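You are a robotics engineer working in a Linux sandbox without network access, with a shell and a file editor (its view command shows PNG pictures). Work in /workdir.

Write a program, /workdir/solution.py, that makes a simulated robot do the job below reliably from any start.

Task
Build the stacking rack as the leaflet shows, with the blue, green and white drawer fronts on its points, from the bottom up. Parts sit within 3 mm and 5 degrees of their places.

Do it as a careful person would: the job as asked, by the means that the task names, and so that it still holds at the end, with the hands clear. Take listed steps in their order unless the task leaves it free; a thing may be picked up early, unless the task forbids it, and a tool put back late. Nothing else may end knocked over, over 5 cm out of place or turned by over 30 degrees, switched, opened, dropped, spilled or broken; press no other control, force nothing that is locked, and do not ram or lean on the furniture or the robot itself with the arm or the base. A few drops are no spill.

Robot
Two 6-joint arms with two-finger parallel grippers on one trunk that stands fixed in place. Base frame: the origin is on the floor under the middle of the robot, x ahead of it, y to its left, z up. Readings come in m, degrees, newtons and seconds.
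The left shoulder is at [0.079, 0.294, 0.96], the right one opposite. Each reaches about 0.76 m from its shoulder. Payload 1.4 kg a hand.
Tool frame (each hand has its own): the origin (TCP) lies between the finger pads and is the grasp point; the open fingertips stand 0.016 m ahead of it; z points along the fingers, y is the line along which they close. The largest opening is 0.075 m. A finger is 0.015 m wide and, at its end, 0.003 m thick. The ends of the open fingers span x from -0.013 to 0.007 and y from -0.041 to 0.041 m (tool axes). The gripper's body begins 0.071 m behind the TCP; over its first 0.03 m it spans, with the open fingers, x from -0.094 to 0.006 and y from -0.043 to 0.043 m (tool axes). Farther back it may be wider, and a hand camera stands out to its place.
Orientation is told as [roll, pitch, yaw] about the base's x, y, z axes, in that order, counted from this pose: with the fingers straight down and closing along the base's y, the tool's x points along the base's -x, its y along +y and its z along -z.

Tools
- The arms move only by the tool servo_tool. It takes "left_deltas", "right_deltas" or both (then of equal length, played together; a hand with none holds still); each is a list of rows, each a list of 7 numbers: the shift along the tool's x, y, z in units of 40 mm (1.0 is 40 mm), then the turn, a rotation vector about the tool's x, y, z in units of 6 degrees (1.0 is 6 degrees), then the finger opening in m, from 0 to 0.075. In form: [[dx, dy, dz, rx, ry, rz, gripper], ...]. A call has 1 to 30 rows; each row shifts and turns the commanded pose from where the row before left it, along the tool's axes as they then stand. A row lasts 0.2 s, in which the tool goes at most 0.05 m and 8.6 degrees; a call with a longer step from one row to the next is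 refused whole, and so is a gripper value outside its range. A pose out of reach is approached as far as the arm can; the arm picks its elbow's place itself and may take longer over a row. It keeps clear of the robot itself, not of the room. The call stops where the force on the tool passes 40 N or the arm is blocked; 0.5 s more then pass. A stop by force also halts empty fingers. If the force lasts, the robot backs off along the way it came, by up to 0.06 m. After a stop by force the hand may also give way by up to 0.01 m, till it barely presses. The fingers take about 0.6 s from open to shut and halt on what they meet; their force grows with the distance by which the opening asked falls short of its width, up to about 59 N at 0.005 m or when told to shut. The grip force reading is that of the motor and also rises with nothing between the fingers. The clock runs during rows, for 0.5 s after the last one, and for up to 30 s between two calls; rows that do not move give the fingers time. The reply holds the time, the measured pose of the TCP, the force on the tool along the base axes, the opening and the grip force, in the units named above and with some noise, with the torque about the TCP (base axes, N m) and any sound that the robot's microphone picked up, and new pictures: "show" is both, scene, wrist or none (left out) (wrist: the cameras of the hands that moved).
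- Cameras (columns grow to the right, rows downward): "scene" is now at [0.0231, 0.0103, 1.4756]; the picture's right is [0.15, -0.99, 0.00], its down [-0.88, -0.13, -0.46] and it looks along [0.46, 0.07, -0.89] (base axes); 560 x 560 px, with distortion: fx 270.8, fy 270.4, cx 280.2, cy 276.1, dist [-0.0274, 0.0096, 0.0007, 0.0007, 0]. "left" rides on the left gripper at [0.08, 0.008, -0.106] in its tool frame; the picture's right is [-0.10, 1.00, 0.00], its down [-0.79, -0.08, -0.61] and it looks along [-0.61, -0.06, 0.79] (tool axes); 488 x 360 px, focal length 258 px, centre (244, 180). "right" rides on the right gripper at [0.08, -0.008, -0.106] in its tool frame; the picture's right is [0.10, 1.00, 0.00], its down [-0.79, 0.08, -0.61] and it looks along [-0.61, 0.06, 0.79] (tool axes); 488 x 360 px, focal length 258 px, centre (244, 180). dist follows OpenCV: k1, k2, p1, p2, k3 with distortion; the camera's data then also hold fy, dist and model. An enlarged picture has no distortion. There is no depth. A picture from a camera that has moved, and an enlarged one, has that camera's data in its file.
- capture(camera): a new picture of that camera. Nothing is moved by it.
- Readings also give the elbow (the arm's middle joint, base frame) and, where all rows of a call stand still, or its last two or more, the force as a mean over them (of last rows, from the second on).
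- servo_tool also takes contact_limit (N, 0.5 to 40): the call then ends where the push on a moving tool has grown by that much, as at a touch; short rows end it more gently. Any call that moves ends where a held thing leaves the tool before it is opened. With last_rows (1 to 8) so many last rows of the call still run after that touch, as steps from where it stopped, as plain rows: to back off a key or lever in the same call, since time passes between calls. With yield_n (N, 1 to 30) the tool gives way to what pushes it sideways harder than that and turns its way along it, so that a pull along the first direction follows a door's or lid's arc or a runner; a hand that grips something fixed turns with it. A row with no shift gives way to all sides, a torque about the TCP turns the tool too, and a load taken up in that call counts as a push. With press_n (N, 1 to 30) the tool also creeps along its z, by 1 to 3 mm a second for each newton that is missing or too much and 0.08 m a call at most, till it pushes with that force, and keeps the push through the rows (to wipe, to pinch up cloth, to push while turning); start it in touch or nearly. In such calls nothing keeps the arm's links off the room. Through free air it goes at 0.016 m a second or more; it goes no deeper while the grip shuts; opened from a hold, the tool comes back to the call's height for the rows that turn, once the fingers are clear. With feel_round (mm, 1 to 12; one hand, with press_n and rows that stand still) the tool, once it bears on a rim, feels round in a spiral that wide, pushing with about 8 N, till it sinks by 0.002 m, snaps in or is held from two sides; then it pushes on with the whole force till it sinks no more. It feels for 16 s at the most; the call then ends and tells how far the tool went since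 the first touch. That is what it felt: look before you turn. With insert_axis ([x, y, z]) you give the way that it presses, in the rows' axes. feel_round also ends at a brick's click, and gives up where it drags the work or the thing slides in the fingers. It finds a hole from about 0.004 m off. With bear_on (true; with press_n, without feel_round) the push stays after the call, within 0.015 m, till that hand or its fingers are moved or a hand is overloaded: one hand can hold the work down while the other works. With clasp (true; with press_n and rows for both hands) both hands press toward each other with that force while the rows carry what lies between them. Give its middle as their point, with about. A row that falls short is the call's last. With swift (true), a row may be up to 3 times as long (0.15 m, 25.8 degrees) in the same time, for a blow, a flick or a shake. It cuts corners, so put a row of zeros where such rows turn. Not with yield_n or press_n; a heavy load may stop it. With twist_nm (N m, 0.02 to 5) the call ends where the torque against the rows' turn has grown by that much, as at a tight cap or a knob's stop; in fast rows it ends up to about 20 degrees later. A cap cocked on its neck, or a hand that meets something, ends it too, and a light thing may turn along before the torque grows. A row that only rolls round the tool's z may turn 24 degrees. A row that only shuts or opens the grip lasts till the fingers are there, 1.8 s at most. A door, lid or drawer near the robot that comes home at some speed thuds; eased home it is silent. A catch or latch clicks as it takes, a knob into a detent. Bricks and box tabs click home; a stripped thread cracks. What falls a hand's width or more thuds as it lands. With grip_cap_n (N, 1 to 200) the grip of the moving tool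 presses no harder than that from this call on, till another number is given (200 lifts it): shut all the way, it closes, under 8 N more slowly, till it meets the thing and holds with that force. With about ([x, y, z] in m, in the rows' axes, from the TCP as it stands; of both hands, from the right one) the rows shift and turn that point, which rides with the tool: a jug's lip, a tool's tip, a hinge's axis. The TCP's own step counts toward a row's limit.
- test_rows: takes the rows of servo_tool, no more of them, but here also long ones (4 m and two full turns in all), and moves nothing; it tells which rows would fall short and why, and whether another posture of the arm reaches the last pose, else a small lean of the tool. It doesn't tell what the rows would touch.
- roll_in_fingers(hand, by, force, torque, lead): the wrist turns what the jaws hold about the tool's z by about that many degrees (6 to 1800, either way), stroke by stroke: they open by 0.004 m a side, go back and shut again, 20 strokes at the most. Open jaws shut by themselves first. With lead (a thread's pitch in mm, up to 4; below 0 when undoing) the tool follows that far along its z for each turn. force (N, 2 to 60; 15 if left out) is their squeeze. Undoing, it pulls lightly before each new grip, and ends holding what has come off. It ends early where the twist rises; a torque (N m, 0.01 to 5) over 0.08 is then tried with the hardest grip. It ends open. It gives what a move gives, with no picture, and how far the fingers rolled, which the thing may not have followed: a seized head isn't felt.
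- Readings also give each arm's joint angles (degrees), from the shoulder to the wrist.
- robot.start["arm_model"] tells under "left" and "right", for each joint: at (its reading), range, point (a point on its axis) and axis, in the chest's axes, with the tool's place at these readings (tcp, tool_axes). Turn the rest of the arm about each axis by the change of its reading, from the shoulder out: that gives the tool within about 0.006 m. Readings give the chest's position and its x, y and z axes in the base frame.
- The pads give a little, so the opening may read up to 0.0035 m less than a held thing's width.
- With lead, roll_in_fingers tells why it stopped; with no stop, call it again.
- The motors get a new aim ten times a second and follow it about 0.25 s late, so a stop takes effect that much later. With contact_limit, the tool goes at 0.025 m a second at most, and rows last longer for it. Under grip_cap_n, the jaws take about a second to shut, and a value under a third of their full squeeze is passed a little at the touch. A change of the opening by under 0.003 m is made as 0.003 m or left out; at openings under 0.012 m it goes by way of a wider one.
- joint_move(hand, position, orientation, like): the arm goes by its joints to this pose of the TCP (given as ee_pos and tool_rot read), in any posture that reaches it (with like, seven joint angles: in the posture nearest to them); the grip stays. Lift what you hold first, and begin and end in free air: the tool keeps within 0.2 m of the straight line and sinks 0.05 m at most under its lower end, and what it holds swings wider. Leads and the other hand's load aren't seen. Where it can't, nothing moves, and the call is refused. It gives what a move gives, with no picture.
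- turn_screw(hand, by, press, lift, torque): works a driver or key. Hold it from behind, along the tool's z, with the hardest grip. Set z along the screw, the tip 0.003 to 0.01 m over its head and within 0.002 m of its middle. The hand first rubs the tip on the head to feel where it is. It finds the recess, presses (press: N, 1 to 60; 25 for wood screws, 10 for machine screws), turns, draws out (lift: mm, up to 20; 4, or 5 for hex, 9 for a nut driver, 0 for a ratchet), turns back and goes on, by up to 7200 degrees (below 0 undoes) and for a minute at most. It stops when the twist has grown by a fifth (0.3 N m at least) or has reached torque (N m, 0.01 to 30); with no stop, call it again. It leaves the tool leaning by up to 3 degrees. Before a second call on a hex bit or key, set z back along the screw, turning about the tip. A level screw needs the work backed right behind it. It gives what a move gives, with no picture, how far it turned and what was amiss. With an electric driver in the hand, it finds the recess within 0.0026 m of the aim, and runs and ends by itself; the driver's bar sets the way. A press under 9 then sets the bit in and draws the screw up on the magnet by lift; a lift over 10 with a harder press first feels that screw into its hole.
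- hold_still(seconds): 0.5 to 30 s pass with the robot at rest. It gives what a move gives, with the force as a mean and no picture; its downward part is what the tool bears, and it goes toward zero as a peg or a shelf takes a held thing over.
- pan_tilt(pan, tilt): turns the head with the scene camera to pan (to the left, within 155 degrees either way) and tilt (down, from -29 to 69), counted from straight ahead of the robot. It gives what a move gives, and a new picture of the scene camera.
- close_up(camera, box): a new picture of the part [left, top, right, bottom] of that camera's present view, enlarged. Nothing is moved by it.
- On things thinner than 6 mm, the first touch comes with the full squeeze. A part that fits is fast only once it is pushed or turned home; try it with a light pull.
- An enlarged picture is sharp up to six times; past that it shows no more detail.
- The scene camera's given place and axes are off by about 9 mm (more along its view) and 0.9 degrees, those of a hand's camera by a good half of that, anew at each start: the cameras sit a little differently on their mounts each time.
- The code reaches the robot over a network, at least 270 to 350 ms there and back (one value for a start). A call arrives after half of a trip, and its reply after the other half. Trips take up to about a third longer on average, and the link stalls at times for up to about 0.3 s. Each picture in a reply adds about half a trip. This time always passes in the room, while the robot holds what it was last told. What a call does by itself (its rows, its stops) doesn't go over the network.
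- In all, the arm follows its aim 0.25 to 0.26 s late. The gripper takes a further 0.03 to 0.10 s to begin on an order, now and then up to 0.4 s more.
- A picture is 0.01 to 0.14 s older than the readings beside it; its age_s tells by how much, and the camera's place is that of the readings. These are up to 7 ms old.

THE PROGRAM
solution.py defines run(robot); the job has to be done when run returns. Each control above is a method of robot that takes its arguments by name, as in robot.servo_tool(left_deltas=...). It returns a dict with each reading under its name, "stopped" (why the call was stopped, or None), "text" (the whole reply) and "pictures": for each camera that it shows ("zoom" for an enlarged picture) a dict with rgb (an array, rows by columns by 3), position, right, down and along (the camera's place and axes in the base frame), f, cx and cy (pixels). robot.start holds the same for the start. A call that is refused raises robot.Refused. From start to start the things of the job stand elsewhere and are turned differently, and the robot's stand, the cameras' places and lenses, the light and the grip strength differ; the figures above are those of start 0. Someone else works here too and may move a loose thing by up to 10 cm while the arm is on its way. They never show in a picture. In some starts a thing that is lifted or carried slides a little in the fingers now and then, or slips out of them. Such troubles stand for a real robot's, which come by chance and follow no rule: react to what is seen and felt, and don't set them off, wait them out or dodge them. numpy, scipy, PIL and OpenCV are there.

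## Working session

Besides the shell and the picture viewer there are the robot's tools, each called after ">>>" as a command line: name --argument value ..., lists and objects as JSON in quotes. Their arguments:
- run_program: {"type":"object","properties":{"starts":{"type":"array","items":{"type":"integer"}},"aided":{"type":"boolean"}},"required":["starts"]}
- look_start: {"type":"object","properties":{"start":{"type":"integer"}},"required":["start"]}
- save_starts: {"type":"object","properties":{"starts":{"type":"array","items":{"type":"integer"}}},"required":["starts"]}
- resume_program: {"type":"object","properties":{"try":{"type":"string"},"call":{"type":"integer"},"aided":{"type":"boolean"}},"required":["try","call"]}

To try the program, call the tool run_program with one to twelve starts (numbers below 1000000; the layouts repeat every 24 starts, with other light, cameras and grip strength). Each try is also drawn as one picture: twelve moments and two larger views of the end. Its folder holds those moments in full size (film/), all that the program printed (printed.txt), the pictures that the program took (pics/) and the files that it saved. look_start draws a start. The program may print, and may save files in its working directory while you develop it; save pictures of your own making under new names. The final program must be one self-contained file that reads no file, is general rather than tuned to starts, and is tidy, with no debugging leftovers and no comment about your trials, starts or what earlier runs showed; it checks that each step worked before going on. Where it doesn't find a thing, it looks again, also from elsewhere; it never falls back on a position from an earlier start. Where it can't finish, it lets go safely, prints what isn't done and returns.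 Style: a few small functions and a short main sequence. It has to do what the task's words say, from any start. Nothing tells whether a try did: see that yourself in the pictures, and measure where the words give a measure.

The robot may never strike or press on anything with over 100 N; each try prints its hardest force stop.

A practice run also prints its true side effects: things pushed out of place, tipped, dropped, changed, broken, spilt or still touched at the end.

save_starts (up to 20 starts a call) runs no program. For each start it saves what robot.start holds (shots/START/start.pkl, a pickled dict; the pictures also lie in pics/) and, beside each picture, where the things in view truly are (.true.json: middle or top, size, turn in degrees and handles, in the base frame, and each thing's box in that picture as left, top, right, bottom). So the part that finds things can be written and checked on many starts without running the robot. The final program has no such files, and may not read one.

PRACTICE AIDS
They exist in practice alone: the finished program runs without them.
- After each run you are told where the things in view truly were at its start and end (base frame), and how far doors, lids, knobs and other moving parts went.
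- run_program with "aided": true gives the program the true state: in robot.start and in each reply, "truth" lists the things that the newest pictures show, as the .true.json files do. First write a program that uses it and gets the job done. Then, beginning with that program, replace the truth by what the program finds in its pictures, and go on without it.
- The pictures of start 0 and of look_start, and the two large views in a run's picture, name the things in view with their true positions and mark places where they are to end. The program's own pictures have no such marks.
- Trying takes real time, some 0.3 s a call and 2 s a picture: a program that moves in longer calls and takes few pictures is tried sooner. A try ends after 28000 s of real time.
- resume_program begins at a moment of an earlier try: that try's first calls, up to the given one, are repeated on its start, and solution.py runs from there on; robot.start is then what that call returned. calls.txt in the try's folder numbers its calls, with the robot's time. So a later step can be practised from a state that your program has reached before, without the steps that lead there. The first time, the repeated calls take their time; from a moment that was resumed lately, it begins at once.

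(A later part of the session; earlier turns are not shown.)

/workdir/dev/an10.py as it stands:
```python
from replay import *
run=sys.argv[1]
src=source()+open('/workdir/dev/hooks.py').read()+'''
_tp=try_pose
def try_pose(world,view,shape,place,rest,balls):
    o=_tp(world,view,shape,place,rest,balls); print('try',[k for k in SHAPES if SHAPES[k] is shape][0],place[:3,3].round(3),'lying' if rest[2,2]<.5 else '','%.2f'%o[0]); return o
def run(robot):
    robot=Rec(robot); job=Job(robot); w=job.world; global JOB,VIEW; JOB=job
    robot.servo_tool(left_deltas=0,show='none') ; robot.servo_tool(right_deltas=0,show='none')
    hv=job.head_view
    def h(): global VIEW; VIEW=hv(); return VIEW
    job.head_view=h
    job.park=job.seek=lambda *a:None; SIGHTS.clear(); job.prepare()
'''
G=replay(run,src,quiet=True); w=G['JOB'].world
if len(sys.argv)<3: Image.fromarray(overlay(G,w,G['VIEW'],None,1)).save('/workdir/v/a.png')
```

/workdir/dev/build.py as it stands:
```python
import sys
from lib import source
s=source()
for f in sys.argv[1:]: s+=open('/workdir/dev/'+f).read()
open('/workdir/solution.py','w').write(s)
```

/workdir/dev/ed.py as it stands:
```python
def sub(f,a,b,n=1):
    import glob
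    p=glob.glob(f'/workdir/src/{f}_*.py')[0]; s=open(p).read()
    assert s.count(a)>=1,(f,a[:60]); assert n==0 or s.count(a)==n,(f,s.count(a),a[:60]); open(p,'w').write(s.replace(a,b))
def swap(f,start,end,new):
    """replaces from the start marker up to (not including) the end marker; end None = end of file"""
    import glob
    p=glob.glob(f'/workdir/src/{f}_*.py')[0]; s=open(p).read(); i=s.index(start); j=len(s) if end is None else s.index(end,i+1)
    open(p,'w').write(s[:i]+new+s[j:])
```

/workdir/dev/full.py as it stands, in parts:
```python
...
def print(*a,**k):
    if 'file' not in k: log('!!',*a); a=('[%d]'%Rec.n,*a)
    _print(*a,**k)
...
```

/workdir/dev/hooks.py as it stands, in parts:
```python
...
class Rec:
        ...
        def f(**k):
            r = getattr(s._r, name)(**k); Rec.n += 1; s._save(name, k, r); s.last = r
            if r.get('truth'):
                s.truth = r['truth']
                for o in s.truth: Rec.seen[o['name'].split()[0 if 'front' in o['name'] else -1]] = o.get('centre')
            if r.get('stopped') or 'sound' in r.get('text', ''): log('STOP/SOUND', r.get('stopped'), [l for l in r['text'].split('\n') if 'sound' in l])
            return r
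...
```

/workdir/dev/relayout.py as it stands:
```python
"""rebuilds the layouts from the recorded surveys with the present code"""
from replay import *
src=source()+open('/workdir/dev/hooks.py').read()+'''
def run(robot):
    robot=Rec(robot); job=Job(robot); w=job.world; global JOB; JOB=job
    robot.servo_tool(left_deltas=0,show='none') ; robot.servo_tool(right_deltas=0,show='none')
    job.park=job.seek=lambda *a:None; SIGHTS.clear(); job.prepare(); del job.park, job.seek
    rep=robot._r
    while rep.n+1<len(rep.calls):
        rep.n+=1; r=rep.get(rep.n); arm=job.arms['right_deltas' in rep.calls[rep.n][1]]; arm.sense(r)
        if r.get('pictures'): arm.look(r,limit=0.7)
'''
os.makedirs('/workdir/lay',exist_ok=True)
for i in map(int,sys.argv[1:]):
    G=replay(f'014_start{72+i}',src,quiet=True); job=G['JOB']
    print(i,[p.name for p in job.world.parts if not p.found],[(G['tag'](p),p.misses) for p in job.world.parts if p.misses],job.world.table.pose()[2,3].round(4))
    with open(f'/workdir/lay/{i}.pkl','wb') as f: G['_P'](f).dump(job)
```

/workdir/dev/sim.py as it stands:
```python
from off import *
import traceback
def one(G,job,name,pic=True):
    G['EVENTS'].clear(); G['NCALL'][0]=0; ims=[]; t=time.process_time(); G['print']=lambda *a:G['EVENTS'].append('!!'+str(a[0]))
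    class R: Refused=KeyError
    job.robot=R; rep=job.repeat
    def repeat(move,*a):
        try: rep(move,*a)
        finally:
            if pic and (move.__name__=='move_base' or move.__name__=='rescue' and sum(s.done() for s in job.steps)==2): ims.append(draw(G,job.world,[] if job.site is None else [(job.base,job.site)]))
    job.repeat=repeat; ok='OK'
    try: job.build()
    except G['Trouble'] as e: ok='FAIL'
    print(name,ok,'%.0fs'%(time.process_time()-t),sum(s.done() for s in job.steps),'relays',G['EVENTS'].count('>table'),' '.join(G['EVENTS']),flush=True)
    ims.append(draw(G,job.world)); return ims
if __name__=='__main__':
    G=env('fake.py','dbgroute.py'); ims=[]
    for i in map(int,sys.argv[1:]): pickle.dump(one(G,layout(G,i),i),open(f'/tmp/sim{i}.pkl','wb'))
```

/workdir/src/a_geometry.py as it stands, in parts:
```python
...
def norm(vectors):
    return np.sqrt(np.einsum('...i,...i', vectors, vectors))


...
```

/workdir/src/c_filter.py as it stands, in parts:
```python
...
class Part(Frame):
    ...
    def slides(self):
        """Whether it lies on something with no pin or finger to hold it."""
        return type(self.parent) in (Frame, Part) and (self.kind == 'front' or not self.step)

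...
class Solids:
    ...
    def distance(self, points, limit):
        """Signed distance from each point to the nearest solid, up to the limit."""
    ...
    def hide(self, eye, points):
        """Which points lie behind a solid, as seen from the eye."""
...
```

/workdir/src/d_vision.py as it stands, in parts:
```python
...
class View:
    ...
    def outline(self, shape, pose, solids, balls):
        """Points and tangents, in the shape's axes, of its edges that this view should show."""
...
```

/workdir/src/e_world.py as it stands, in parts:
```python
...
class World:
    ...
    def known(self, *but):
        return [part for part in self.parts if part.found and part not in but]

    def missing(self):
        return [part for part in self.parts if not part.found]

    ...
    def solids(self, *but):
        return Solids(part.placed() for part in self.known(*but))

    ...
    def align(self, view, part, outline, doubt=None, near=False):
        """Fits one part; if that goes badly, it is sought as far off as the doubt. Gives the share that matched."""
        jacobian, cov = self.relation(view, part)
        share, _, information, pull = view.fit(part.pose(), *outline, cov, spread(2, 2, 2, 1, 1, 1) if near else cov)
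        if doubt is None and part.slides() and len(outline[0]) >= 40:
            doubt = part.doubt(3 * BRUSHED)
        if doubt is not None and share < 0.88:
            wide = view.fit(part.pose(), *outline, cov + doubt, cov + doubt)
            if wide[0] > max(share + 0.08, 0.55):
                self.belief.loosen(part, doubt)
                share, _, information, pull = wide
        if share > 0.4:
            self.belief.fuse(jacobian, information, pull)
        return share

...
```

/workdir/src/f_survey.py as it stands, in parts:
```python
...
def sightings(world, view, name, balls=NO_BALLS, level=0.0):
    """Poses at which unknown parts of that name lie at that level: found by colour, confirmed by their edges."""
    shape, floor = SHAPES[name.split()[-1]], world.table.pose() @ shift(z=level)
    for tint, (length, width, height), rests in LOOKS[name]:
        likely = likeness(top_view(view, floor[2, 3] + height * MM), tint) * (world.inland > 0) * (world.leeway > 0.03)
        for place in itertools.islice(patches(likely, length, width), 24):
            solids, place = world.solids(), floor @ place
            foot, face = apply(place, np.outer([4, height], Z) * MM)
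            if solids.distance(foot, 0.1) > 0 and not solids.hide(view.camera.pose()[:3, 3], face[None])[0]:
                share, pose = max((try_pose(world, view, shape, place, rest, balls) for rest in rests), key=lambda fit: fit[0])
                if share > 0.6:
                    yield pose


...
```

View /workdir/v/a.png

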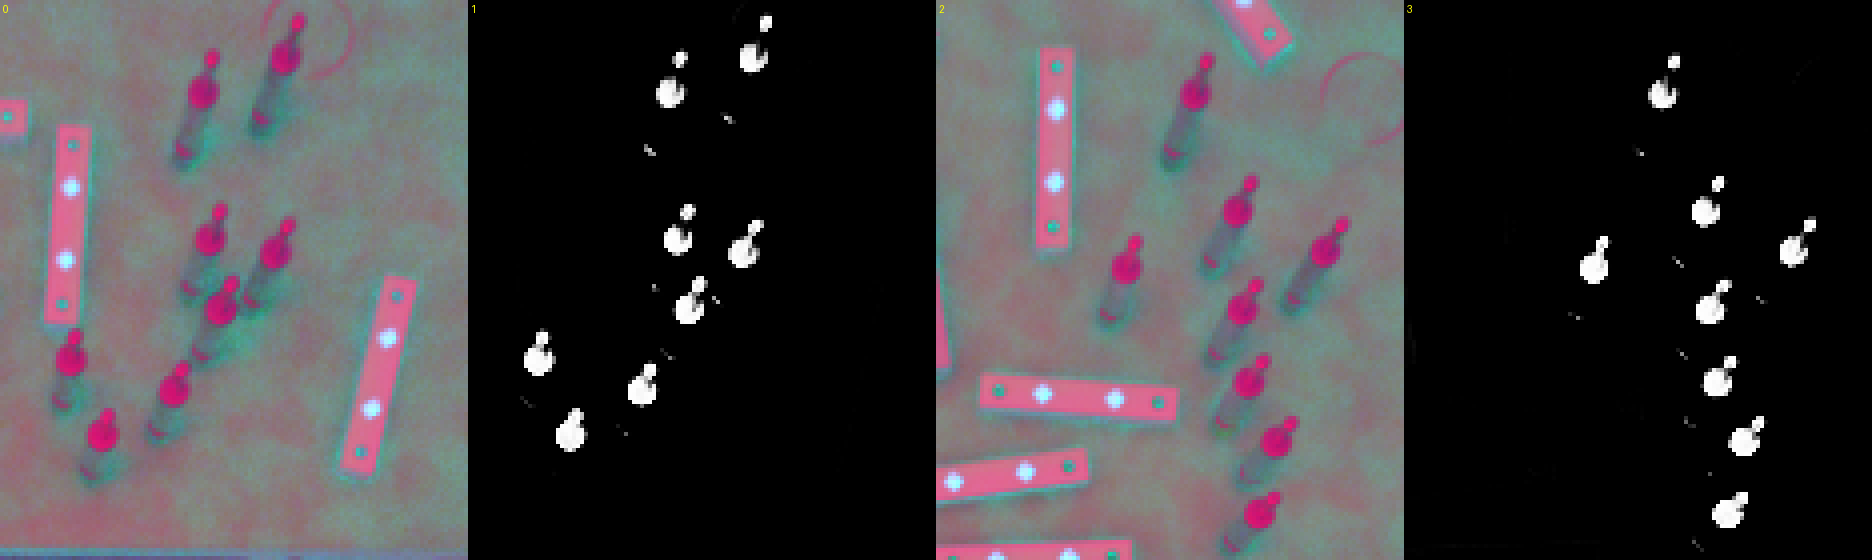

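```bash
cd /workdir/dev; python3 - <<'E'
from ed import *
sub('e',"if doubt is None and part.slides() and len(outline[0]) >= 40:","if doubt is None and not near and part.slides() and len(outline[0]) >= 40:")
E
cat > an14.py <<'E'
import sys,io,contextlib,cv2,itertools
R=list(map(int,sys.argv[1:]))
for r in R:
    sys.argv=['',f'014_start{r}','x']
    with contextlib.redirect_stdout(io.StringIO()): exec(open('an10.py').read())
    v=G['VIEW']; print(r,[p.name for p in w.missing()])
    for name in G['LOOKS']:
        true=[p for p in w.known() if p.name==name]
        for p in true: p.found=False
        for tint,(l,wd,h),rests in G['LOOKS'][name]:
            fl=w.table.pose(); L=G['likeness'](G['top_view'](v,fl[2,3]+h/1000),tint)*(w.inland>0)*(w.leeway>.03); T=[];F=[]
            for place in itertools.islice(G['patches'](L,l,wd),24):
                place=fl@place; so=w.solids(); foot,face=G['apply'](place,np.outer([4,h],G['Z'])/1000)
                if so.distance(foot,.1)<=0 or so.hide(v.camera.pose()[:3,3],face[None])[0]: continue
                s,pose=max((G['_tp'](w,v,G['SHAPES'][name.split()[-1]],place,rest,G['NO_BALLS']) for rest in rests),key=lambda f:f[0])
                g=np.stack(np.meshgrid(np.linspace(-.4,.4,7)*l,np.linspace(-.4,.4,7)*wd,0),-1).reshape(-1,3)/1000
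                c=L[G['cells'](G['apply'](place,g))].mean()
                d=min(np.linalg.norm((p.pose()-pose)[:2,3]) for p in true)
                if d<.005 and len(rests)==1: T.append((s,c))
                elif d>.1: F.append((round(s,2),round(float(c),2),pose[:2,3].round(2).tolist()))
            print('  ',name,l,'true min %.2f %.2f'%tuple(np.min(T,0)) if T else '','false',sorted(F)[-2:])
        for p in true: p.found=True
E
python3 an14.py 72 73 74 75 76 77 > /tmp/a1 & python3 an14.py 78 79 80 81 82 83 > /tmp/a2; wait; cat /tmp/a1 /tmp/a2 | sed 's/np.float64//g' | grep -v 'front.*false \[\]' | cut -c1-130
```

```text
72 []
   base 230 true min 0.90 0.93 false [((0.35), 0.6, [0.59, 0.2])]
   tie 200 true min 0.85 0.88 false []
   rail 158 true min 0.88 0.72 false []
   post 20 true min 0.70 0.63 false [((0.44), 0.91, [0.78, 0.29]), ((0.47), 0.86, [0.83, -0.3])]
   post 62  false []
73 []
   base 230 true min 0.90 0.94 false []
   tie 200 true min 0.84 0.71 false []
   rail 158 true min 0.87 0.71 false []
   post 20 true min 0.82 0.73 false [((0.53), 0.67, [0.73, -0.37]), ((0.55), 0.71, [0.68, 0.26])]
   post 62  false []
74 []
   green front 240 true min 0.96 0.94 false [((0.5), 0.55, [0.64, 0.46])]
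   base 230 true min 0.88 0.94 false []
   tie 200 true min 0.88 0.78 false []
   rail 158 true min 0.87 0.72 false []
   post 20 true min 0.77 0.67 false [((0.48), 0.75, [0.71, 0.33]), ((0.51), 0.76, [0.71, 0.34])]
   post 62  false [((0.37), 0.87, [0.99, -0.12]), ((0.45), 0.53, [0.99, -0.23])]
75 []
   base 230 true min 0.88 0.96 false []
   tie 200 true min 0.89 0.73 false []
   rail 158 true min 0.83 0.74 false []
   post 20 true min 0.73 0.63 false [((0.48), 0.66, [0.78, -0.23]), ((0.48), 0.85, [0.71, 0.45])]
   post 62  false [((0.39), 0.84, [0.99, -0.11]), ((0.39), 0.87, [0.99, -0.06])]
76 []
   green front 240 true min 0.95 0.93 false [((0.6), 0.54, [0.65, 0.53])]
   base 230 true min 0.92 0.94 false []
   tie 200 true min 0.84 0.77 false []
   rail 158 true min 0.86 0.63 false []
   post 20 true min 0.75 0.67 false [((0.49), 0.85, [0.68, 0.36]), ((0.55), 0.74, [0.73, 0.37])]
   post 62  false [((0.41), 0.91, [0.99, -0.07]), ((0.42), 0.91, [0.97, 0.25])]
77 []
   green front 240 true min 0.95 0.92 false [((0.45), 0.52, [0.64, 0.55])]
   base 230 true min 0.87 0.91 false []
   tie 200 true min 0.76 0.83 false []
   rail 158 true min 0.87 0.69 false []
   post 20 true min 0.82 0.65 false [((0.44), 0.8, [0.77, -0.25]), ((0.49), 0.74, [0.77, -0.23])]
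   post 62  false [((0.42), 0.97, [0.96, -0.14]), ((0.47), 0.97, [0.98, -0.09])]
78 []
   base 230 true min 0.90 0.92 false []
   tie 200 true min 0.86 0.81 false []
   rail 158 true min 0.87 0.70 false []
   post 20 true min 0.83 0.65 false [((0.53), 0.79, [0.82, -0.36]), ((0.54), 0.64, [0.73, 0.14])]
   post 62  false [((0.52), 0.39, [0.83, 0.74]), ((0.54), 0.41, [0.86, 0.78])]
79 []
   blue front 240 true min 0.98 0.88 false [((0.52), 0.51, [0.46, 0.51])]
   white front 240 true min 0.98 0.94 false [((0.42), 0.53, [0.33, 0.59])]
   base 230 true min 0.87 0.94 false [((0.24), 0.53, [0.49, 0.37])]
   tie 200 true min 0.79 0.82 false []
   rail 158 true min 0.82 0.73 false []
   post 20 true min 0.73 0.70 false [((0.43), 0.76, [0.69, 0.57]), ((0.44), 0.76, [0.7, 0.58])]
   post 62  false [((0.43), 0.92, [0.96, -0.13]), ((0.43), 0.96, [0.95, 0.81])]
80 []
   base 230 true min 0.92 0.93 false [((0.36), 0.52, [0.85, 0.09])]
   tie 200 true min 0.90 0.77 false []
   rail 158 true min 0.84 0.68 false []
   post 20 true min 0.74 0.72 false [((0.42), 0.67, [0.78, -0.39]), ((0.44), 0.94, [0.77, -0.37])]
   post 62  false [((0.4), 0.66, [0.99, 0.16]), ((0.44), 0.87, [0.99, -0.23])]
81 []
   green front 240 true min 0.96 0.92 false [((0.55), 0.53, [0.59, 0.31])]
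   base 230 true min 0.90 0.91 false []
   tie 200 true min 0.89 0.65 false []
   rail 158 true min 0.89 0.68 false []
   post 20 true min 0.76 0.65 false [((0.52), 0.78, [0.77, -0.37]), ((0.61), 0.59, [0.78, 0.2])]
   post 62  false [((0.47), 0.92, [0.99, -0.29]), ((0.5), 0.96, [0.99, -0.26])]
82 []
   blue front 240 true min 0.98 0.84 false [((0.49), 0.49, [0.49, 0.39])]
   base 230 true min 0.88 0.93 false []
   tie 200 true min 0.86 0.74 false []
   rail 158 true min 0.83 0.69 false []
   post 20 true min 0.71 0.71 false [((0.38), 0.86, [0.66, 0.38]), ((0.46), 0.7, [0.78, -0.42])]
   post 62  false [((0.42), 0.92, [0.99, -0.27]), ((0.43), 0.89, [0.99, 0.16])]
83 []
   green front 240 true min 0.95 0.91 false [((0.55), 0.54, [0.59, 0.38])]
   white front 240 true min 0.97 0.92 false [((0.44), 0.51, [0.29, 0.48])]
   base 230 true min 0.89 0.92 false []
   tie 200 true min 0.84 0.77 false []
   rail 158 true min 0.88 0.75 false []
   post 20 true min 0.74 0.73 false [((0.38), 0.92, [0.75, -0.3]), ((0.46), 0.75, [0.74, -0.34])]
   post 62  false []
```

```bash
cd /workdir/dev; python3 - <<'E'
from ed import *
sub('f',"if share > 0.6:","if share > 0.65:")
E
(python3 relayout.py 0 9; python3 sim.py 0 9) 2>&1 | cut -c1-700; python3 build.py hooks.py full.py
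```

```text
0 [] [] 0.7408
9 [] [] 0.7357
0 OK 14s 19 relays 2 L:ti4(2.6) >table R:ti5(3.1) >table DRAG 0.10 -45 L:ba0(2.5) L:ra11(0.3) L:ra10(0.3) L:bl1(0.0) L:po12(0.0) L:po14(0.0) L:po18(0.0) L:po13(0.2) L:ra8(0.4) L:ra9(3.5s) L:gr2(0.4) L:po19(0.3) L:po15(0.6) R:po16(0.4) R:po17(0.6) L:ra7(1.7s) L:ra6(3.2s) L:wh3(0.1) L:ti4(1.0) L:ti5(1.1)
9 OK 17s 19 relays 1 DRAG 0.02 9 L:ba0(1.8) L:ra10(0.2) L:ra11(0.2) L:bl1(0.0) L:po17(0.2) R:po14(0.0) L:po12(0.2) R:po13(0.1) R:ra8(0.3) L:ra9(0.8s) L:gr2(0.1) L:po15(0.3) R:po16(0.1) L:po18(0.3) R:po19(0.3) R:ra6(2.7s) L:ti4(3.2) >PULL ra7 0.16 >table L:ra7(1.2s) L:wh3(0.1) L:ti4(0.8) L:ti5(0.8)
```

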